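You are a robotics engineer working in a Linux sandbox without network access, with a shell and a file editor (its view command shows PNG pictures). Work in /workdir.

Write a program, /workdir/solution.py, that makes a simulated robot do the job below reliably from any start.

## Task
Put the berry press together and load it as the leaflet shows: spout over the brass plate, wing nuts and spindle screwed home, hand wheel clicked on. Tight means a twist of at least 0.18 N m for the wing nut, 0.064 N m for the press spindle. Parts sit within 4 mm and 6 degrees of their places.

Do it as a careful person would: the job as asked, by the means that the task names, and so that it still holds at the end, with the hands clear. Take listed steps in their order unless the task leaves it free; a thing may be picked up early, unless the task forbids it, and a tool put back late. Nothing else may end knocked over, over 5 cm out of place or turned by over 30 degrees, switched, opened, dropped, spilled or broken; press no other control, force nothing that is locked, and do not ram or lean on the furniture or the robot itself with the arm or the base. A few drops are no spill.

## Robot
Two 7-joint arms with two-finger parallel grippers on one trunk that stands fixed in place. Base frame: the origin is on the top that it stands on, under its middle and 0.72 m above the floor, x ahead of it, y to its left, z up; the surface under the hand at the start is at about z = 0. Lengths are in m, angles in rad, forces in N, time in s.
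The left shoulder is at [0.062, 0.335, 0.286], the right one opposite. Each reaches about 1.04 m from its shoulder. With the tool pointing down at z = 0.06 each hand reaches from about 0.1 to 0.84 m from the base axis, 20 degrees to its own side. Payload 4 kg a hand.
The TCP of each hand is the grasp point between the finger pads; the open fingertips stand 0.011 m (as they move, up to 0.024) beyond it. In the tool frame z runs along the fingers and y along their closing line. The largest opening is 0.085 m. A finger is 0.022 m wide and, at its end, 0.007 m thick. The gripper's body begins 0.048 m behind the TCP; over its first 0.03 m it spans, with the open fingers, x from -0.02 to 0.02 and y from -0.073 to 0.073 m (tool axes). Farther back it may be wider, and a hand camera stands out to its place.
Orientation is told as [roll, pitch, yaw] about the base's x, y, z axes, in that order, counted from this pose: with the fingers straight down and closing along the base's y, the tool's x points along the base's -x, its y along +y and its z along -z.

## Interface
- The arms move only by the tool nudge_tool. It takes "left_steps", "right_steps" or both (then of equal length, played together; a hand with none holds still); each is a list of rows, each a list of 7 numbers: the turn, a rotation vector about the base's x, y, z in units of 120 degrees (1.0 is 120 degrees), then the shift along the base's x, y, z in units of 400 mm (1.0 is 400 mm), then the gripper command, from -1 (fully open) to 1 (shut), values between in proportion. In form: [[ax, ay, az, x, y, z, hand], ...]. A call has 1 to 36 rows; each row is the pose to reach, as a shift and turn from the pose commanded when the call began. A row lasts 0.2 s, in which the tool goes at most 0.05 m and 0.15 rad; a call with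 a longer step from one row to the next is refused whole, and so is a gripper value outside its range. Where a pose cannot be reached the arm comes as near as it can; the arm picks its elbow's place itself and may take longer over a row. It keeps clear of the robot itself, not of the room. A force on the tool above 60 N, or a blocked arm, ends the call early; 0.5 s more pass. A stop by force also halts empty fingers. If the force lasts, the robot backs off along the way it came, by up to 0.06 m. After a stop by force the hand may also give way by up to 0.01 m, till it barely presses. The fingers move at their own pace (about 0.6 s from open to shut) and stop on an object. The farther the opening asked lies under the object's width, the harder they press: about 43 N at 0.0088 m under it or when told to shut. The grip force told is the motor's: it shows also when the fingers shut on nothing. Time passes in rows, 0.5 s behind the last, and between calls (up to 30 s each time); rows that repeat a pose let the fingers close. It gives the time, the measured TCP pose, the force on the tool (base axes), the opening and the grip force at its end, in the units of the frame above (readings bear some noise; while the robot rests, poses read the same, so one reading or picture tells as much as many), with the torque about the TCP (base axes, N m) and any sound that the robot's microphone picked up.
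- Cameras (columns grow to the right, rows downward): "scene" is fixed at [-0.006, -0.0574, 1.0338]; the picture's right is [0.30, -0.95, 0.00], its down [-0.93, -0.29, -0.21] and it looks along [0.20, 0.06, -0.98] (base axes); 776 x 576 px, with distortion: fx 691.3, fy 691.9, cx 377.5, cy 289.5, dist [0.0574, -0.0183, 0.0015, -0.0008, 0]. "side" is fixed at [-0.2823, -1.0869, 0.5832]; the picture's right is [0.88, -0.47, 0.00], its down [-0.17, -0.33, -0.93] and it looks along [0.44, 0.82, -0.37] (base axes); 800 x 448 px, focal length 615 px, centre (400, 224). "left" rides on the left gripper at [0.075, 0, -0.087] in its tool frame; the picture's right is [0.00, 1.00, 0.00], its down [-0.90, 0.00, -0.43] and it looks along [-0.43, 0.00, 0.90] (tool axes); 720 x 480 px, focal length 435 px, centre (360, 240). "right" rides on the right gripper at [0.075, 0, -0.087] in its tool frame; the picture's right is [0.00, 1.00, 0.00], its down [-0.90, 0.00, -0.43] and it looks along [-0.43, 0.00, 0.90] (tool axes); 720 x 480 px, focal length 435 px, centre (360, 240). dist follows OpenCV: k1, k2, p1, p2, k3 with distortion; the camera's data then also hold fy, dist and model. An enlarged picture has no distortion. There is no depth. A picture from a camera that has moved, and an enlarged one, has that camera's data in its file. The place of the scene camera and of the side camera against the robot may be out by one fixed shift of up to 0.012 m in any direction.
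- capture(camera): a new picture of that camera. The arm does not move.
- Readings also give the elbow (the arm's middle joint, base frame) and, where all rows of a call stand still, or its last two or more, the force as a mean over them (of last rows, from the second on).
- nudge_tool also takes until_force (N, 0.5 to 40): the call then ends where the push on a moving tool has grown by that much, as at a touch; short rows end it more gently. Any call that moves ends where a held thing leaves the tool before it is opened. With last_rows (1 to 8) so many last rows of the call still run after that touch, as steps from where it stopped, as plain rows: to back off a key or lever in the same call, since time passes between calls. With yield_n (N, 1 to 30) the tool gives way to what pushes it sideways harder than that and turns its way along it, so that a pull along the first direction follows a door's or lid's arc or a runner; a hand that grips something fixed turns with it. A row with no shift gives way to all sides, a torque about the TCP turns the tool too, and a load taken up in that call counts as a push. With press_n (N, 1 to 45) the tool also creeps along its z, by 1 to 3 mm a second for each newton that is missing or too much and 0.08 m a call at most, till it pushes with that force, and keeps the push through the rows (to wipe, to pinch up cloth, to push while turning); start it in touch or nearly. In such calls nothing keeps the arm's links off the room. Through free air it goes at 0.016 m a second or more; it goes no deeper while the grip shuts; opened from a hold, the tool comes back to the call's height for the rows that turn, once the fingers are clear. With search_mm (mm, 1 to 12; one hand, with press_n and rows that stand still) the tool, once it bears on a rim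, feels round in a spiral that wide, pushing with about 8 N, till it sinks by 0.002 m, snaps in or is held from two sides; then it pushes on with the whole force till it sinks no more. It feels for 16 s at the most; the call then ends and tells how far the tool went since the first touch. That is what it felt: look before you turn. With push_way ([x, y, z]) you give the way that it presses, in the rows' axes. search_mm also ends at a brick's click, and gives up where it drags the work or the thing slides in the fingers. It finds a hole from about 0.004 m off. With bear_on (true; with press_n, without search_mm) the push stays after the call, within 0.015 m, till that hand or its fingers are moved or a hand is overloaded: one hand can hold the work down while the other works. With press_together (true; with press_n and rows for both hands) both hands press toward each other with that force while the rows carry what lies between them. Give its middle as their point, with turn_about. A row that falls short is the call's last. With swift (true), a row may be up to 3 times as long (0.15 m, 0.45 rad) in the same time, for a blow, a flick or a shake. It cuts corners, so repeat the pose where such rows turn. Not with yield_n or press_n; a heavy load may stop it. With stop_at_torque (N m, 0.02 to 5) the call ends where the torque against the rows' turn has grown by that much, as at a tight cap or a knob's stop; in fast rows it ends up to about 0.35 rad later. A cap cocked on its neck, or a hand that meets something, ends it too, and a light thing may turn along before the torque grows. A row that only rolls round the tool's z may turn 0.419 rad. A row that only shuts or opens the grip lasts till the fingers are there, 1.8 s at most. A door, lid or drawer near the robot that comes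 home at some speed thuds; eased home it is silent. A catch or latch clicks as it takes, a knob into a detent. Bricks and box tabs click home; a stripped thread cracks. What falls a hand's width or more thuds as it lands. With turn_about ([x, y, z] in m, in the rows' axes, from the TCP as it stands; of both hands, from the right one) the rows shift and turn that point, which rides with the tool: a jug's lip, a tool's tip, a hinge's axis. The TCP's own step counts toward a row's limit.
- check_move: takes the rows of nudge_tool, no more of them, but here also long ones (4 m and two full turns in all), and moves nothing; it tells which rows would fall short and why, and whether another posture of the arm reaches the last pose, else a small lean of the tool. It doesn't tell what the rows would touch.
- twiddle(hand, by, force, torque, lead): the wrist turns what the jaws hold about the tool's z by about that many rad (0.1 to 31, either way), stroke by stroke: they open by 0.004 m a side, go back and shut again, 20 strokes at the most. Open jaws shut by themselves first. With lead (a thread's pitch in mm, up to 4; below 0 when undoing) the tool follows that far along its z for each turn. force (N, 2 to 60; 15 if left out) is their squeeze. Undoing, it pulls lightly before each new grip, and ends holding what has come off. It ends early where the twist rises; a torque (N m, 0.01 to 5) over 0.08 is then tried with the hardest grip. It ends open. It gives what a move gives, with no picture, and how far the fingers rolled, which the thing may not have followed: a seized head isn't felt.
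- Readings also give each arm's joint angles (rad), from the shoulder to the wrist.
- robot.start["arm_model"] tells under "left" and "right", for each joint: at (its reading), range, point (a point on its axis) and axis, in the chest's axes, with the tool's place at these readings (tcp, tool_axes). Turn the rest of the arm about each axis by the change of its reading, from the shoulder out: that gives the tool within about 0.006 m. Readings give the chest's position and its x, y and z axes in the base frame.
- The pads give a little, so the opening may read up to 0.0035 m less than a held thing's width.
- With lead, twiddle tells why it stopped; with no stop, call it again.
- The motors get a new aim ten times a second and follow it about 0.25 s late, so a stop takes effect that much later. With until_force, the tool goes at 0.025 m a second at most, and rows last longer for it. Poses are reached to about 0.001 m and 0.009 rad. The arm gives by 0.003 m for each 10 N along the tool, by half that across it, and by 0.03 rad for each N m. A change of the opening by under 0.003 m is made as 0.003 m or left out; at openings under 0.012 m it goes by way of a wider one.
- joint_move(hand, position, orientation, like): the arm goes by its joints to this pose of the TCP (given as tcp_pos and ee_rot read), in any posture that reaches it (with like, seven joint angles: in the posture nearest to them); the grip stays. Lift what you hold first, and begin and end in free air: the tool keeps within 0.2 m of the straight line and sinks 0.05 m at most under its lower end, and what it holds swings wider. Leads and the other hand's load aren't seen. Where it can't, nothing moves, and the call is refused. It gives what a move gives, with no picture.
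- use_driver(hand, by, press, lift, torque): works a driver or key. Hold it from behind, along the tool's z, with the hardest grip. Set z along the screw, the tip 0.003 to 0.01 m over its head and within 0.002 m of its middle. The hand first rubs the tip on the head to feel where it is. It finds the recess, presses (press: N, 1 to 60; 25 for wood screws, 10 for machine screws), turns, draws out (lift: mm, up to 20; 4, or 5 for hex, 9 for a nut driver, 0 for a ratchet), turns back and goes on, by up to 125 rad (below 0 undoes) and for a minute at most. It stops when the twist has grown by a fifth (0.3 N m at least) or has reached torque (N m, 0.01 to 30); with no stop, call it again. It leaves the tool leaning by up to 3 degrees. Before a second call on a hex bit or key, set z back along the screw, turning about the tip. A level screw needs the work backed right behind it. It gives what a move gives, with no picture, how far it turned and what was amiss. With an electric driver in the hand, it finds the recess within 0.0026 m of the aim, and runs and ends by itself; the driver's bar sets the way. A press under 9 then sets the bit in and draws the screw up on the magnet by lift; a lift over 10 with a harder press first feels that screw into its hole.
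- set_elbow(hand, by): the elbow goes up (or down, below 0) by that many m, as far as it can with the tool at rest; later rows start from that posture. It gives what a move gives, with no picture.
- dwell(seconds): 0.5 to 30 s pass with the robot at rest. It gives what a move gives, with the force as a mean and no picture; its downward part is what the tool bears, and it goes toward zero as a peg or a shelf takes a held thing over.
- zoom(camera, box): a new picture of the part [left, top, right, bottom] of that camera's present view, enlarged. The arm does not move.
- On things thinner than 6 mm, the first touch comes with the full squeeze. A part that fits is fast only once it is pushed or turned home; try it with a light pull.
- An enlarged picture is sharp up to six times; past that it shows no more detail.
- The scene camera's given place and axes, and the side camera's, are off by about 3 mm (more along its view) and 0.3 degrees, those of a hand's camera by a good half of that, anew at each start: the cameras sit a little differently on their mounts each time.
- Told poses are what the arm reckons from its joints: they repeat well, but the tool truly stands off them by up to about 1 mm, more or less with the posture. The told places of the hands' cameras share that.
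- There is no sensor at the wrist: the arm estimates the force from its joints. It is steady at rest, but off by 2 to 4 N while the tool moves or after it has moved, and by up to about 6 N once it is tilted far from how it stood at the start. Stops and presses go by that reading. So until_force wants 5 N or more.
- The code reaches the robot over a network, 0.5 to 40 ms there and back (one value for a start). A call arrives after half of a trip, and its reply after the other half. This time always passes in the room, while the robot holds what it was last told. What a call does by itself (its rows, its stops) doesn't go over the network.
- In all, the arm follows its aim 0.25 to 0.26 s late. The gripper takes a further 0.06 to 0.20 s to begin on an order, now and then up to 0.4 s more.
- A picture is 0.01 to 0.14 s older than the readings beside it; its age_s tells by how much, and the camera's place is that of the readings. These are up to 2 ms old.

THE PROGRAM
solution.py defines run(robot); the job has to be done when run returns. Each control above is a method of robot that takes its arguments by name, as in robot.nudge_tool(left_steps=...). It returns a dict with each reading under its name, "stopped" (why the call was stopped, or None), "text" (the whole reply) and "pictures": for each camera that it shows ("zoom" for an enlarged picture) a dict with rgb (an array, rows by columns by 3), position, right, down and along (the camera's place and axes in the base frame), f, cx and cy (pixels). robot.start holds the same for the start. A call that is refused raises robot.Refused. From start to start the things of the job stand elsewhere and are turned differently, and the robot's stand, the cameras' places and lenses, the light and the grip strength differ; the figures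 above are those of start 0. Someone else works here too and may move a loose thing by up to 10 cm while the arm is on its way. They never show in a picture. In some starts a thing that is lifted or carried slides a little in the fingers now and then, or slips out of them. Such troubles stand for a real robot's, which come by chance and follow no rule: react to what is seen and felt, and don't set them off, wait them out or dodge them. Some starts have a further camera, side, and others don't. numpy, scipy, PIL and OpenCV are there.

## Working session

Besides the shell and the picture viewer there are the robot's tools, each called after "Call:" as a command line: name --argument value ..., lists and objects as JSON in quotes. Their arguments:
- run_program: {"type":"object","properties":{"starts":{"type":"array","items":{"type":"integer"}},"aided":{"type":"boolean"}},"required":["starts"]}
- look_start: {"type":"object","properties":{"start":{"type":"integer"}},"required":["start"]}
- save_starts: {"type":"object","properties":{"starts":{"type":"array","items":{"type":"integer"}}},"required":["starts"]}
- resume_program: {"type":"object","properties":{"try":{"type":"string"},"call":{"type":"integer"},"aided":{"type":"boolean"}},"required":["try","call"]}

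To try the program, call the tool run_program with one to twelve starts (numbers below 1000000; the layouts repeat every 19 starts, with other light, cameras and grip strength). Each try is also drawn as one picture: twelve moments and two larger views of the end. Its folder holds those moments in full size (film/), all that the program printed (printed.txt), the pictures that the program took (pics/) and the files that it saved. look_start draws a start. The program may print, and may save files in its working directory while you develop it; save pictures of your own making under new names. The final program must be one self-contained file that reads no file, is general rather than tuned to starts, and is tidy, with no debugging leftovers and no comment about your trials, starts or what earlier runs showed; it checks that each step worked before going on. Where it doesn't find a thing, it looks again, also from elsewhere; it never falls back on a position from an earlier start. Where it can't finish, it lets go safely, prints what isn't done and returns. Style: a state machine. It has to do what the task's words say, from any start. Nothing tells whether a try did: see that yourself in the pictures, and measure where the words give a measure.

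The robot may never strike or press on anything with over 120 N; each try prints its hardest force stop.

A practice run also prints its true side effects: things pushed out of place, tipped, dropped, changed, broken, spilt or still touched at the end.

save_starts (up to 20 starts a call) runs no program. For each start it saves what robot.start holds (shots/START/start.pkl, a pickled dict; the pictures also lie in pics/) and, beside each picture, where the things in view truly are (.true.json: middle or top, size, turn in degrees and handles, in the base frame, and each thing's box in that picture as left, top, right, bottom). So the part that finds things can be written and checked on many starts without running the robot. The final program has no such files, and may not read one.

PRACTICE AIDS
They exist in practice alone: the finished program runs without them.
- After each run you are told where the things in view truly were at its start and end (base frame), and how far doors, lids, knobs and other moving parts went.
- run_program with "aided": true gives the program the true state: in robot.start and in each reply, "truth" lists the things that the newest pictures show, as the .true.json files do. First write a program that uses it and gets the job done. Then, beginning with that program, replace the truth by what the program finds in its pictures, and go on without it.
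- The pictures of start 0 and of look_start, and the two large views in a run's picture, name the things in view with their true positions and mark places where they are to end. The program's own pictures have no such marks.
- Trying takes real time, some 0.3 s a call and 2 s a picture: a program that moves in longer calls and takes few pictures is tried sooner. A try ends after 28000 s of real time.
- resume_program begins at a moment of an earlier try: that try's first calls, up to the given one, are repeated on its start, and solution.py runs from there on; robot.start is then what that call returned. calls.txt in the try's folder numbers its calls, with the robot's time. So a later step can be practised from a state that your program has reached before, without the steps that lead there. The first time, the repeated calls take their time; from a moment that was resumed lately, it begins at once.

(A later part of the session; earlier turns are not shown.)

```bash
cd /workdir && wc -l src/*.py && ls runs | tail -30
```

```text
    92 src/00_head.py
   135 src/10_shape.py
   167 src/12_parts.py
   216 src/14_things.py
   223 src/20_view.py
   122 src/22_survey.py
   444 src/30_arm.py
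   223 src/40_scene.py
   455 src/50_job.py
  2077 total
025_start51
025_start54
025_start55
025_start56
026_start43
027_start43
028_start57
028_start58
028_start59
028_start60
028_start61
028_start62
028_start63
028_start64
028_start65
028_start66
028_start67
028_start68
029_start69
029_start70
029_start71
029_start72
029_start73
029_start74
029_start75
029_start76
029_start77
029_start78
029_start79
029_start80
```

```bash
cd /workdir && cat src/40_scene.py
```

```text
# ----------------------------------------------------------------------------
# Planning where the hands go
# ----------------------------------------------------------------------------

def clearance(points, solids, far=0.03):
    """For each set of points, how far it stays from the solids, up to `far`."""
    room = np.full(len(points), far)
    low, high = points.min(1) - far, points.max(1) + far
    for shape, at in solids:
        corners = apply(at, shape.corners)
        sets = np.flatnonzero(np.all((low < corners.max(0)) & (high > corners.min(0)), axis=1))
        local = apply(inv(at), points[sets])
        near = np.all((local > shape.corners.min(0) - far) & (local < shape.corners.max(0) + far), axis=2)
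        if near.any():
            np.minimum.at(room, sets[np.nonzero(near)[0]], shape.distance(local[near]))
    return room


@functools.lru_cache(None)
def hand_points(width, slack):
    """Points on the fingertips, and on the rest of the hand, as it opens from `width` by `slack` mm."""
    fingers = np.vstack([finger_shape(round(min(gap, WIDE_OPEN))).surface for gap in (width, width + slack)])
    tips = fingers[:, 2] > (finger_reach(width) - 22) * MM
    return fingers[tips], np.vstack([fingers[~tips][::5], PALM.surface])


def tightness(tips, rest):
    """A cost for the room left at the fingertips and at the rest of the hand; infinite where they touch."""
    cost = np.exp(-np.abs(tips) / 0.002) + 2 * np.exp(-np.abs(rest) / 0.007)
    return np.where((tips > 0) & (rest > 2 * MM), cost, np.inf)


def standoff(part, grip):
    """The shift along the fingers that takes them from the grip to just before the part."""
    nearest = apply(inv(grip.tool), part.shape.corners)[:, 2].min()
    return pose(-np.clip(finger_reach(grip.width) * MM - nearest + 0.015, 0.03, 0.05) * Z)


class Scene:
    """Everything that a hand has to keep clear of."""

    DETOUR = 4        # the cost of a grip that only serves to put a part down somewhere else

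    def __init__(self, link, things):
        self.things = things
        self.arms = [Arm(link, name, self) for name in HANDS]
        self.trunk = [(MAST, pose())] + [(COLUMN, pose(arm.chain.shoulder * [1, 1, 0])) for arm in self.arms]

    def other(self, arm):
        return self.arms[arm is self.arms[0]]

    def solids(self, without=()):
        """The things that lie where they were last seen, as shapes with poses."""
        without = [*without, *(arm.held for arm in self.arms)]
        return [(t.shape, t.pose) for t in self.things if t.pose is not None and t not in without]

    def obstacles(self, arm, without=()):
        """The things and the robot's trunk; also the other arm, if `arm` is given."""
        solids = self.solids(without) + self.trunk
        return solids + self.other(arm).hand_solids() + self.other(arm).arm_solids() if arm else solids

    def room(self, arm, tools, points, without=(), far=0.03):
        """For each tool pose, how far the points (in the tool's axes) stay from all obstacles, up to `far`."""
        world = apply(tools, points)
        return np.minimum(clearance(world, self.obstacles(arm, without), far), world[..., 2].min(1))

    def borne(self, part):
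        """The part's pose, raised by what it seems to be sunk in whatever it lies on."""
        sunk = -self.room(None, part.pose[None], part.shape.corners, [part])[0]
        return pose(np.clip(sunk, 0, 3 * MM) * Z) @ part.pose

    def crowding(self, tools, width, slack, part):
        tips, rest = hand_points(width, slack)
        return tightness(self.room(None, tools, tips, [part], 0.01), self.room(None, tools, rest, [part]))

    def placings(self, arm, part, in_hand, width):
        """The tool poses at which the part would be let go in its place, with their costs, the best first."""
        turns = turn(np.outer(np.arange(0, 360, 15 if part.thread else part.period or 15) * DEG, Z))
        tools = pose(part.fall * Z) @ part.seat @ turns @ inv(in_hand)
        lifted = pose((part.entry - part.fall + HOVER) * Z) @ tools
        costs = arm.chain.strain(tools) + arm.chain.strain(lifted)
        if part.thread:
            costs += 2 * arm.chain.strain(tools[:, None] @ stroke(FIRST_STROKE)).max(1)
        able = np.isfinite(costs)
        if able.any():
            lowest = pose((part.thread.length if part.thread else 1.5) * MM * Z) @ tools
            costs[able] += np.maximum(*(self.crowding(at[able], width, LET_GO, part) for at in (lowest, lifted)))
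        return [(costs[i], tools[i]) for i in np.argsort(costs) if np.isfinite(costs[i])]

    def takeovers(self, part, holder, width):
        """The grips by which a second hand could take the part from a hand at `holder` in the part's axes."""
        solids = [(finger_shape(round(min(gap, WIDE_OPEN))), holder) for gap in (width, width + SLACK)]
        solids.append((PALM, holder))
        options = []
        for grip in part.grips:
            if grip.final and grip.tool[2, 2] < -0.999:
                tools = np.array([grip.tool, grip.tool @ pose(-0.015 * Z), grip.tool @ pose(-0.04 * Z)])
                rooms = (clearance(apply(tools, points), solids) for points in hand_points(grip.width, SLACK))
                options.append((grip.cost + tightness(*rooms).max(), grip))
        return sorted((option for option in options if np.isfinite(option[0])), key=lambda option: option[0])

    def pickups(self, part):
        """Yield arm, grip and opening for each way to pick the part up and carry on with it, the best first."""
        grips, queue, onward = part.grips, [], {}
        tools = self.borne(part) @ np.array([grip.tool for grip in grips])
        for side, arm in enumerate(self.arms):
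            costs = ([grip.cost for grip in grips] + 0.5 * angle(tools[:, :3, 2], -Z) ** 2
                     + np.maximum(arm.chain.strain(tools), arm.chain.strain(pose(0.05 * Z) @ tools))
                     + 2.5 * max(0, -arm.side * part.centre[1]))
            queue += [(cost, side, i, 0) for i, cost in enumerate(costs) if np.isfinite(cost) and tools[i, 2, 2] < -0.4]
        heapq.heapify(queue)
        while queue:
            cost, side, i, gap = heapq.heappop(queue)
            arm, grip = self.arms[side], grips[i]
            if gap:
                yield arm, grip, gap
                continue
            if part.shape.distance(apply(grip.tool, np.vstack(hand_points(grip.width + 3, 0)))).min() < 0:
                continue
            way = tools[i] @ pose(np.outer((0, -0.015, -0.04), Z))
            crowding, slack = min((self.crowding(way, grip.width, slack, part).max() + 0.1 * (SLACK - slack), slack)
                                  for slack in (SLACK, LET_GO))
            if np.isfinite(crowding):
                in_hand = inv(grip.tool)
                key = side, (in_hand[:3, 0 if part.period else 2:].round(4) + 0.0).tobytes()
                if key not in onward:
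                    onward[key] = (self.placings(arm, part, in_hand, grip.width) if grip.final
                                   else self.takeovers(part, grip.tool, grip.width))
                cost += crowding + (onward[key][0][0] if onward[key] else self.DETOUR)
                heapq.heappush(queue, (cost, side, i, min(WIDE_OPEN, grip.width + slack)))

    def meetings(self, giver):
        """Yield the giving hand's pose and the taking hand's grip for each way to hand a part over, the best first."""
        part, taker, holder = giver.held, self.other(giver), inv(giver.in_hand)
        spots = np.array(list(itertools.product((0.3, 0.37, 0.44), np.arange(-0.3, 0.31, 0.075), (0.07, 0.12, 0.2))))
        turns = [rot(yaw * DEG * Z) @ rot(roll * DEG * X) @ rot(pitch * DEG * Y)
                 for yaw in range(-60, 61, 20) for roll in (-20, 0, 20) for pitch in (-25, 0, 25)]
        frames = pose(spots[:, None], turns).reshape(-1, 4, 4)
        over_press = np.linalg.norm(frames[:, :2, 3] - part.foot.pose[:2, 3], axis=1) < 0.15
        options = []
        for cost, grip in self.takeovers(part, holder, giver.hold.width):
            up, toward_giver = -unit(holder[:3, 2] + grip.tool[:3, 2]), unit(grip.tool[:3, 2] - holder[:3, 2])
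            leftward = giver.side * toward_giver
            poses = frames @ inv(pose(part.shape.centre, np.column_stack([np.cross(leftward, up), leftward, up])))
            costs = (cost + giver.chain.strain(poses @ holder) + taker.chain.strain(poses @ grip.tool)
                     + taker.chain.strain(poses @ grip.tool @ pose(-0.1 * Z)) + 6 * frames[:, 2, 3] + over_press
                     + 0.5 * np.linalg.norm(rotvec(frames), axis=1)
                     + np.linalg.norm(frames[:, :3, 3] - giver.tool[:3, 3], axis=1))
            options += [(costs[i], poses[i], grip) for i in np.flatnonzero(np.isfinite(costs))]
        for _, at, grip in sorted(options, key=lambda option: option[0])[:4000]:
            way = at @ grip.tool @ pose([(0, 0, 0), (0, -0.05, -0.08), (0, 0.05, -0.08)])
            if (self.room(None, way, taker.body_points(grip.width + SLACK)[::5]).min() > 0.02
                    and self.room(None, (at @ holder)[None], giver.body_points()[::5]).min() > 0.02):
                yield at @ holder, grip

    def restings(self, arm):
        """Yield tool poses at which the held part hangs just above a free spot: the level ones, then the others."""
        part, points, ways = arm.held, arm.body_points()[::5], compass(np.arange(4) * np.pi / 2)
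        lean = swing(-arm.tool[:3, 2], (arm.tool @ arm.in_hand)[:3, 2])
        righting = np.interp(np.linalg.norm(lean) / DEG, (0, 45, 80, 85), (0, 45, 45, 0)) * DEG
        up = rot(righting * unit(lean)) @ -arm.tool[:3, 2]
        axes = rot(np.outer(np.arange(0, 360, 45) * DEG, Z)) @ rot(swing(up, Z)) @ arm.tool[:3, :3]
        spots = np.array(list(itertools.product(np.arange(0.2, 0.5, 0.04), np.arange(-0.4, 0.41, 0.04), [0])))
        tools = pose(spots[:, None] + part.foot.pose[1, 3] * Y, axes).reshape(-1, 4, 4)
        tools[:, 2, 3] = 0.03 - apply(tools[0], points)[:, 2].min()
        costs = (arm.chain.strain(tools) + 2 * np.linalg.norm(tools[:, :3, 3] - arm.tool[:3, 3], axis=1)
                 + (np.linalg.norm(tools[:, :2, 3] - part.foot.pose[:2, 3], axis=1) < 0.19))
        uneven = []
        for tool in tools[np.argsort(costs)[:np.isfinite(costs).sum()]]:
            nearby = pose(0.02 * ways) @ tool
            if self.room(arm, nearby, points).min() > 0.013:
                below = apply(nearby @ arm.in_hand, part.shape.corners).reshape(-1, 1, 3) * (X + Y) + 5 * MM * Z
                if len(set(clearance(below, self.solids()) < 0)) == 1:
                    yield tool
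                else:
                    uneven.append(tool)
        yield from uneven

    def shoves(self, part):
        """Yield the arm and two tool poses for each way to push the part into the open with shut fingers.

        The ways that touch no other part come first.
        """
        yield from self._shoves(part, [part])
        yield from self._shoves(part, [thing for thing in self.things if isinstance(thing, Part) and not thing.fitted])

    def _shoves(self, part, loose):
        def clear(tools, without):
            tips, rest = (self.room(None, tools, points, without, 0.005) for points in hand_points(0, 0))
            return (tips > 0.8 * MM) & (rest > 3 * MM)

        others, fixed = self.obstacles(None, [part]), self.obstacles(None, loose)
        body, ways = apply(self.borne(part), part.shape.surface), compass(np.array(ALL_ROUND) * DEG)
        shares, yaws, leans, asides = np.transpose(list(itertools.product(
            (0.12, 0.3, 0.5, 0.72), np.arange(8) * 45 * DEG, (0, 0.45), (0, -10 * MM, 10 * MM))))
        heights = body[:, 2].min() + shares * np.ptp(body[:, 2])
        targets = [(*body[body[:, 2] > height, :2].mean(0), height) for height in heights]
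        hands = pose(np.outer(asides, Y), list(map(tool_axes, yaws, leans))) @ pose(-finger_reach(0) * MM * Z)
        awkward = shares + 0.7 * np.abs(np.sin(2 * yaws)) + leans + 100 * np.abs(asides)
        options = []
        for way, length in itertools.product(ways, (0.025, 0.05)):
            room = clearance(body + np.outer(np.linspace(0, length, 9), way)[:, None], fixed, 0.015)
            if room.min() < min(room[0], 0) - MM:
                continue
            end = part.centre + length * way
            around = end + np.vstack([(part.shape.radius + 0.01) * ways, 0.07 * ways + 0.09 * Z])
            openness = clearance(around[:, None], others, 0.015).mean() / 0.003 + room.mean() / 0.008
            outside = np.maximum(np.abs(end - (0.37, part.foot.centre[1], 0)) - (0.17, 0.4, 1), 0).sum() / 0.03
            tools = pose(targets, rot(heading(way) * Z)) @ hands
            for arm in self.arms:
                costs = arm.chain.strain(tools) + awkward + outside - openness
                options += [(cost, arm, tool, way, length) for cost, tool in zip(costs, tools) if np.isfinite(cost)]
        for _, arm, tool, way, length in sorted(options, key=lambda option: option[0]):
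            run_up = pose(np.outer(np.arange(part.shape.radius + 0.06, 0, -0.002), -way)) @ tool
            apart = clearance(apply(inv(run_up), body), [(finger_shape(0), pose()), (PALM, pose())], 0.005)
            if apart.min() > -2.5 * MM:
                continue
            starts = run_up[max(0, np.argmax(apart < MM) - 2)::-2]
            sweep = pose(np.outer(np.linspace(0, length + 0.005, 6), way)) @ starts[0]
            if clear(sweep, loose).all():
                yield from ((arm, first, sweep[-1]) for first in starts[clear(starts, [part])][:1])
```

```bash
cd /workdir && cat src/50_job.py
```

```text
# ----------------------------------------------------------------------------
# The job, as a state machine
# ----------------------------------------------------------------------------

class State(enum.Enum):
    """Each state is carried out by the method of Job that has its name, which gives the next state."""

    PREPARE = enum.auto()
    SURVEY = enum.auto()
    NEXT_PART = enum.auto()
    AIM = enum.auto()
    LOCATE = enum.auto()
    PICK = enum.auto()
    SHOVE = enum.auto()
    HAND_OVER = enum.auto()
    CARRY = enum.auto()
    LOWER = enum.auto()
    LET_GO = enum.auto()
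    START_THREAD = enum.auto()
    SCREW = enum.auto()
    CLICK_ON = enum.auto()
    CENTRE = enum.auto()
    VERIFY = enum.auto()
    RECOVER = enum.auto()
    PUT_DOWN = enum.auto()
    FINISH = enum.auto()
    DONE = enum.auto()


class Job:
    STATIONS = ((0.46, 0.47, 10), (0.58, 0.3, 15), (0.38, 0.26, 22), (0.5, 0.08, 10))   # camera x, |y|; lean
    LEAST_MERIT = 0.22
    MOST_SETBACKS = 12
    TWIST_MARGIN = 0.1        # N m that a reading of the twist has to lie above what counts as tight

    def __init__(self, robot):
        self.link = Link(robot)
        self.leaflet = Thing("leaflet", leaflet_shape(), WHITE, 360, askew=25)
        self.foot = Thing("press foot", foot_shape(), RED, 360)
        self.parts = press_parts(self.foot)
        socket = Thing("socket", socket_shape(), BORED)
        self.boards = [Thing("board", board_shape(), PINE, 180) for _ in range(2)]
        self.scene = Scene(self.link, [self.foot, self.leaflet, socket, *self.parts, *self.boards])
        self.arm = self.scene.arms[0]
        self.aimed = None         # the arm and the base that it has just measured
        self.setbacks = collections.Counter()
        self.lost = True          # whether the table has to be surveyed

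    @property
    def part(self):
        """The part whose turn it is."""
        return next((part for part in self.parts if not part.fitted), None)

    @property
    def snapped(self):
        """Whether the part that was picked up last has been heard to click."""
        return "snap" in self.link.heard or "click" in self.link.heard

    def run(self, state=State.PREPARE):
        while state is not State.DONE:
            try:
                state = getattr(self, state.name.lower())()
            except Setback as setback:
                print(f"Setback: {setback}.")
                self.lost |= isinstance(setback, Lost)
                self.setbacks[self.part] += 1
                state = State.RECOVER if self.setbacks[self.part] < self.MOST_SETBACKS + 3 else State.FINISH

    def use(self, arm):
        """Work with this arm, with the other one out of its way."""
        self.scene.other(arm).park()
        self.arm = arm
        return arm

    def move_press(self, foot_pose):
        """Note a new pose of the foot, with all that it carries."""
        for part in self.parts:
            if part.fitted:
                part.pose = foot_pose @ inv(self.foot.pose) @ part.pose
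        self.foot.pose = foot_pose

    def measure_press(self, thing):
        """Measure the foot, and from close by one thing of the press; tells whether that was seen."""
        foot, frames = self.foot, [(self.foot.centre, 0.115)]
        if thing is not foot:
            frames.append((thing.centre, thing.shape.radius + 0.012))
        wide, *close = self.arm.inspect(thing.centre, *frames, variant=self.setbacks[self.part])
        at, share = refine(foot, foot.pose[None], [view.behind(self.scene.solids([foot])) for view in wide], 6, UPRIGHT)
        if share < foot.least_share:
            raise Lost("the press is no longer where it was seen")
        self.move_press(pose(-at[2, 3] * Z) @ at)
        if close:
            views = [view.behind(self.scene.solids([thing])) for view in close[0]]
            at, share = (refine(thing, thing.seat[None], views, 4, SIDEWAYS) if thing.shape.rounded
                         else refine(thing, thing.pose[None], views, spin=bool(thing.period and thing.thread)))
            if share < thing.least_share:
                return False
            thing.seen_at(at)
        self.aimed = self.arm, thing
        return True

    def check_press(self):
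        """Make sure, from where the hand is, that the foot still stands where it was measured."""
        foot = self.foot
        view = self.arm.look().behind(self.arm.hand_solids()[2:] + self.scene.solids([foot]))
        (at,), (share,) = fit(foot.shape, foot.pose[None], [view], (3, 2, 1.5, 1, 1, 0.6, 0.4, 0.4), free=ON_TABLE)
        if share < 0.25 or np.linalg.norm((at - foot.pose)[:3, 3]) > 4 * MM:
            raise Setback("the press seems to have been moved")

    def find(self, survey, thing, found):
        """Give the thing its likeliest pose and further leads; it cannot be one that is `found` already."""
        press = [(part.shape, part.pose) for part in self.parts if part.fitted]
        astray, shape = self.setbacks[thing] > 0, thing.shape
        finds = [] if thing.pose is None else [(1.15 * merit, at) for merit, at in survey.at(thing, thing.pose, press)]
        if astray or not any(merit > 0.7 for merit, _ in finds):
            finds += survey.on_table(thing, tumbled=astray)
        if astray and thing.handled:
            press.append((self.foot.shape, self.foot.pose))
            fallen = survey.at(thing, thing.seat, press) + survey.on_press(thing, press)
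            finds += [(0.7 * merit, at) for merit, at in fallen if thing.could_rest(at, press)]
        taken, leads = [other.centre for other in found if other.name == thing.name], []
        for merit, at in sorted(finds, key=lambda find: -find[0]):
            centre = apply(at, shape.centre)
            apart = all(np.linalg.norm(centre - other) > 0.6 * shape.radius for other in taken)
            if apart and merit > 0.3 * self.LEAST_MERIT:
                taken.append(centre)
                leads.append((merit, at if isinstance(thing, Part) else pose(-min(0, at[2, 3]) * Z) @ at))
        best = leads.pop(0)[1] if leads and leads[0][0] > self.LEAST_MERIT else None
        thing.leads = [at for _, at in leads[:5]]
        if thing is not self.foot:
            thing.pose = best
        elif best is None:
            raise Lost("the press foot is not to be seen")
        else:
            self.move_press(best)
            survey.bound(thing)

    def find_all(self, survey):
        """Find one thing after the other, the plainest first; the boards come last, as things lie on them."""
        fitted = [part for part in self.parts if part.fitted]
        found = list(fitted)
        for thing in sorted(self.scene.things, key=lambda t: (not t.striking, t in self.boards, self.setbacks[t])):
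            if thing not in fitted:
                self.find(survey, thing, found)
                if thing.pose is not None:
                    found.append(thing)
                    survey.explain([thing, *fitted] if thing is self.foot else [thing])

    def touch(self, part):
        """Set the shut fingertips on top of a part."""
        arm, top = self.arm, apply(part.pose, part.shape.corners[:, 2].max() * Z)
        tools = pose(top, [tool_axes(yaw * DEG) for yaw in ALL_ROUND]) @ pose(-finger_reach(0) * MM * Z)
        tools = tools[np.argsort(arm.chain.strain(tools) + 0.1 * np.linalg.norm(rotvec(inv(arm.tool) @ tools), axis=1))]
        arm.grip(0)
        if not any(arm.go(pose(HOVER * Z) @ tool, [tool]) for tool in tools[:8]):
            raise Setback(f"the {arm.name} hand cannot get at the {part.name}")
        if not arm.line(arm.aim @ pose((HOVER + 0.006) * Z), speed=0.008, until_force=5):
            raise Setback(f"the fingertips do not meet the {part.name}")

    # The states

    def prepare(self):
        for arm in self.scene.arms:
            arm.rise(arm.rest[2, 3])
        for arm in sorted(self.scene.arms, key=lambda arm: -arm.side * arm.tool[1, 3]):
            arm.park()
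        return State.SURVEY

    def survey(self):
        """Look over the table from high up, each time from other places, and find everything on it."""
        views, attempt = [], sum(self.setbacks.values())
        jitter = np.random.default_rng(attempt).uniform(-0.04, 0.04, (len(self.STATIONS), 3)) * bool(attempt)
        for arm in self.scene.arms[::-1]:
            self.use(arm).grip(WIDE_OPEN)
            for (x, y, lean), shift in zip(self.STATIONS, jitter):
                arm.calibrated = arm.calibrated or arm.calibrate()
                eye = pose(shift + (x, y * arm.side, 0.52), tool_axes(0, -lean * DEG))
                if arm.go(eye @ pose(-CAMERA_MOUNT[:3, 3])):
                    views.append(arm.look())
            if self.foot.pose is not None:
                with contextlib.suppress(Setback):
                    pair, = arm.inspect(self.foot.centre, (self.foot.centre, 0.125), variant=attempt)
                    views += [view.coarser(self.foot.centre, 1) for view in pair]
        self.find_all(Survey(views, self.scene.trunk))
        self.aimed, self.lost = None, False
        return State.NEXT_PART

    def next_part(self):
        return State.AIM if self.part else State.FINISH

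    def aim(self):
        part = self.part
        if part.pose is None and not part.leads:
            raise Lost(f"the {part.name} is not to be seen where it was expected")
        part.seen_at(part.leads.pop(0) if part.pose is None else part.pose)
        nearest = self.scene.arms[int(part.centre[1] < 0)]
        picker, grip, _ = next(self.scene.pickups(part), (nearest, None, 0))
        placer = picker if grip is None or grip.final else self.scene.other(picker)
        if self.aimed != (placer, part.base):
            self.use(placer)
            if not self.measure_press(part.base):
                raise Setback(f"the {part.base.name} is not to be seen in the press")
        self.use(picker)
        return State.LOCATE

    def locate(self):
        """Measure the part from close by; where it is not there, go on to the next lead."""
        part, views, at, share = self.part, [], self.part.pose, 0
        frame = part.centre, 1.2 * part.shape.radius + 0.009
        for arm in (self.arm, self.scene.other(self.arm)):
            with contextlib.suppress(Setback):
                pair, = self.use(arm).inspect(part.centre, frame, variant=self.setbacks[part])
                views = [view.among(self.scene.solids([part])) for view in pair]
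                break
        for spread, count in ((0.002, 300), (0.3 * part.shape.radius, 1500)):
            if views and share < part.least_share + 0.15:
                starts = np.concatenate([[at], part.guesses(part.centre, spread, count, tumbled=True)])
                seen, merit = refine(part, starts, views, spin=bool(part.period))
                if merit > share and part.lowest(seen) > -6 * MM:
                    at, share = seen, merit
        if share < part.least_share:
            part.missed_at.append(part.centre)
            part.pose = None
            return State.AIM
        part.seen_at(at)
        part.leads = []
        return State.VERIFY if part.seated and not part.thread else State.PICK

    def pick(self):
        part = self.part
        on_thread = part.on_thread
        for arm, grip, gap in itertools.islice(self.scene.pickups(part), 24):
            tool = part.pose @ grip.tool
            self.use(arm).asked_gap = gap
            onward = tool @ stroke(FIRST_STROKE) if on_thread else [pose(0.03 * Z) @ tool]
            if (grip.final or not on_thread) and arm.go(tool @ standoff(part, grip), [tool, *onward]):
                break
        else:
            return State.SHOVE
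        arm.take(part, grip)
        if on_thread:
            arm.release(part.thread.span)
            arm.run(arm.aim @ stroke(FIRST_STROKE))
            return State.SCREW
        if arm.line(pose(0.025 * Z) @ arm.aim, speed=0.025, until_force=10):
            if arm.feels():
                arm.release(gap)
            raise Setback(f"the {part.name} did not come up with the hand")
        self.link.heard = ""
        return State.CARRY if grip.final else State.HAND_OVER

    def shove(self):
        """Push a part that no hand can take out into the open."""
        part = self.part
        for arm, first, last in itertools.islice(self.scene.shoves(part), part.shoved ** 2, part.shoved ** 2 + 30):
            self.use(arm).asked_gap = 0
            if arm.go(pose(0.05 * Z) @ first, [first, last]):
                part.handled, part.shoved = True, part.shoved + 1
                if not arm.line(first, speed=0.025, until_force=6):
                    arm.line(last, speed=0.02, until_force=8)
                raise Lost(f"the {part.name} had to be pushed into the open")
        raise Lost(f"no hand can get at the {part.name}")

    def hand_over(self):
        part, giver, taker = self.part, self.arm, self.scene.other(self.arm)
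        for tool, grip in itertools.islice(self.scene.meetings(giver), 0, 150, 5):
            if not giver.go(tool, [tool @ pose(-0.06 * Z)]):
                continue
            giver.check_hold()
            part.pose = giver.tool @ giver.in_hand
            first, second, before, goal = part.pose @ grip.tool @ np.array(
                [pose((0, -0.05, -0.08)), pose((0, 0.05, -0.08)), standoff(part, grip), pose()])
            taker.asked_gap = WIDE_OPEN
            if taker.go(first, [second, before, goal]):
                break
        else:
            raise Setback(f"the {part.name} cannot be passed on and has to be put down")
        views = [taker.look(part.centre, part.shape.radius + 0.008)]
        taker.travel(stepped([first, second]))
        views.append(taker.look(part.centre, part.shape.radius + 0.008))
        part.pose, _ = refine(part, part.pose[None], views, 4)
        taker.asked_gap = min(WIDE_OPEN, grip.width + SLACK)
        taker.travel(stepped([second, part.pose @ grip.tool @ standoff(part, grip)], 0.015))
        taker.take(part, grip)
        giver.release(min(WIDE_OPEN, giver.hold.width + SLACK))
        giver.line(giver.aim @ pose(-0.06 * Z))
        self.use(taker).check_hold()
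        return State.CARRY

    def carry(self):
        part, arm = self.part, self.arm
        lift = pose((part.entry - part.fall + HOVER) * Z)
        onward = [pose(), *stroke(FIRST_STROKE)] if part.thread else [pose()]
        placings = self.scene.placings(arm, part, arm.in_hand, arm.hold.width)[:8]
        if not any(arm.go(lift @ tool, tool @ onward) for _, tool in placings):
            raise Setback(f"the {arm.name} arm finds no way to bring the {part.name} to the press")
        for _ in range(4):
            slid = arm.check_hold()
            arm.settle(lift @ self.goal())
            if slid < 1.5 * MM:
                self.check_press()
                return State.LOWER
        raise Setback(f"the {part.name} keeps sliding in the fingers")

    def goal(self):
        """The tool pose, near its present one, at which the held part would be let go in its place."""
        part, seat = self.part, self.part.seat
        now = inv(seat) @ self.arm.tool @ self.arm.in_hand
        yaw = rotvec(rot(swing(now[:3, 2], Z)) @ now[:3, :3])[2]
        if part.period and not part.thread:
            yaw = round(yaw / DEG / part.period) * part.period * DEG
        return pose(part.fall * Z) @ seat @ turn(yaw * Z) @ inv(self.arm.in_hand)

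    def lower(self):
        """Lower the held part till it bears; where it catches on the way, try just beside."""
        part, arm = self.part, self.arm
        rest = part.thread.length * MM if part.thread else 1.5 * MM * part.snaps
        lift = pose((part.entry - part.fall + 0.003) * Z)
        around = np.array([0, 3, 1, 4, 2, 5]) * 60 * DEG
        for aside in [np.zeros(3), *(1.3 * MM * compass(around)), *(2.2 * MM * compass(around + 30 * DEG))]:
            goal = pose(aside) @ self.goal()
            arm.line(lift @ goal, goal, speed=0.012, until_force=6)
            if arm.tool[2, 3] < goal[2, 3] + rest + 3.5 * MM:
                return State.START_THREAD if part.thread else State.LET_GO
            arm.settle(lift @ goal)
            arm.check_hold()
        raise Setback(f"the {part.name} does not go down into its place")

    def let_go(self):
        part, arm = self.part, self.arm
        arm.release(max(13, arm.hold.width + LET_GO))
        part.pose = part.seat @ turn(heading((inv(part.seat) @ part.pose)[:3, 0]) * Z)
        arm.line(pose(0.035 * Z) @ arm.aim)
        return State.VERIFY

    def start_thread(self):
        part, arm = self.part, self.arm
        stopped = arm.run(arm.aim @ arm.in_hand @ stroke(-FIRST_STROKE, 0.14) @ inv(arm.in_hand), press_n=3)
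        arm.release(part.thread.span)
        if stopped:
            raise Setback(f"the {part.name} does not start on its thread")
        return State.SCREW

    def screw(self):
        """Turn the part stroke by stroke. Its twist is what the wrist's torque drops by as the fingers open."""
        part, arm, thread = self.part, self.arm, self.part.thread
        lowest = part.seat[2, 3] + thread.tcp * MM
        end = pose(part.seat[:3, 3] * (X + Y), rot(swing(arm.aim[:3, 2], -Z)) @ arm.aim[:3, :3])
        height, roll = lowest + np.clip(part.misfit()[1], 0, (thread.length - 0.5 * thread.pitch) * MM), 0.0
        arm.settle(pose(height * Z) @ end)
        wings = heading((inv(end) @ part.pose)[:3, 0])

        def rolled(to, step, pitch=0):
            rolls = np.linspace(roll, to, int(abs(to - roll) / step) + 2)
            heights = np.maximum(height - (rolls - roll) * pitch * MM / (2 * np.pi), lowest)
            return pose(np.outer(heights, Z)) @ end @ turn(np.outer(rolls, Z))

        nips, proofs = 2 * bool(self.setbacks[part]), 0
        for _ in range(int(3 * thread.length / thread.pitch) + 12):
            back = (wings + FIRST_STROKE) % np.pi - FIRST_STROKE if part.period else -FIRST_STROKE
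            back = roll if nips and roll < -thread.nip else back
            arm.run(rolled(back, 0.4))
            roll = back
            arm.grip(0)
            to = back + thread.nip if nips else 0
            way = rolled(to, 0.4 if height > lowest + 1.5 * thread.pitch * MM else 0.2, thread.pitch)
            stopped = arm.run(way[1:], **({} if nips else {"stop_at_torque": 0.5}))
            roll = wrap(rotvec(inv(end) @ arm.tool)[2] + FIRST_STROKE / 2) - FIRST_STROKE / 2
            height, wings = np.interp(roll, (back, to), way[[0, -1], 2, 3]), roll
            force, torque = arm.reading("force"), arm.reading("torque")[2]
            arm.grip(thread.span)
            end[:2, 3] += 0.07 * MM * np.clip(force - arm.reading("force"), -6, 6)[:2]
            proof = int(np.clip((torque - arm.reading("torque")[2] - thread.tight) / self.TWIST_MARGIN, 0, 2))
            nips = 4 if stopped or proof else max(0, nips - 1)
            proofs = proofs + proof if nips else 0
            if proofs >= 2 + (height > lowest + 2 * MM):
                part.pose = part.seat @ turn(heading((inv(part.seat) @ arm.tool)[:3, 0]) * Z)
                arm.line(pose(0.04 * Z) @ arm.aim)
                return State.VERIFY
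        raise Setback(f"the {part.name} does not get tight")

    def click_on(self):
        """Press on the dome with the shut fingertips, harder and harder, till it is heard to snap."""
        part, arm = self.part, self.arm
        self.touch(part)
        for force in (16, 24, 32, 39, 45, 45):
            arm.run([arm.aim] * 10, press_n=force)
            if self.snapped:
                arm.line(arm.aim @ pose(-0.03 * Z))
                return State.VERIFY
        raise Setback(f"the {part.name} does not click on")

    def centre(self):
        """Drag a part that has bounced aside to the middle of the press, under a light touch."""
        part, arm = self.part, self.arm
        self.touch(part)
        shift = (self.foot.pose - part.pose)[:3, 3] * (X + Y)
        arm.run(pose(np.outer(np.linspace(0, 1, 8), shift)) @ arm.aim, press_n=4)
        arm.line(pose(0.03 * Z) @ arm.aim, speed=0.05)
        part.shoved += 1
        return State.VERIFY

    def verify(self):
        part = self.part
        self.arm.asked_gap = WIDE_OPEN
        if not self.measure_press(part):
            raise Setback(f"the {part.name} is not to be seen in its place")
        if not part.seated:
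            raise Setback(f"the {part.name} does not sit right")
        if part.snaps and not self.snapped:
            return State.CLICK_ON
        if part.fall and np.linalg.norm((self.foot.pose - part.pose)[:2, 3]) > (2 + 0.4 * part.shoved) * MM:
            return State.CENTRE
        part.fitted = True
        return State.NEXT_PART

    def recover(self):
        """Get both hands empty and out of the way, then begin the step anew."""
        self.aimed = None
        for arm in sorted(self.scene.arms, key=lambda arm: bool(arm.held)):
            if arm.held and arm.feels():
                self.arm = arm
                return State.PUT_DOWN
            if arm.held:
                arm.release(WIDE_OPEN if arm.tool[2, 3] > 0.2 else arm.gap)
                self.part.pose, self.lost = None, True
            if not arm.parked:
                arm.withdraw()
                arm.park()
        if self.setbacks[self.part] >= self.MOST_SETBACKS:
            return State.FINISH
        return State.SURVEY if self.lost else State.NEXT_PART

    def put_down(self):
        arm = self.arm
        restings = itertools.islice(self.scene.restings(arm), 0, 60, 3)
        if not any(arm.go(tool, [pose(-0.035 * Z) @ tool]) for tool in restings):
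            arm.park()
        arm.set_down()
        return State.RECOVER

    def finish(self):
        for arm in self.scene.arms:
            with contextlib.suppress(Setback):
                if arm.held:
                    arm.set_down()
                    arm.withdraw()
                arm.park()
        left = [part.name for part in self.parts if not part.fitted]
        print(f"Not done: {', '.join(left)}." if left else "The press is together and loaded.")
        return State.DONE


def run(robot):
    Job(robot).run()
```

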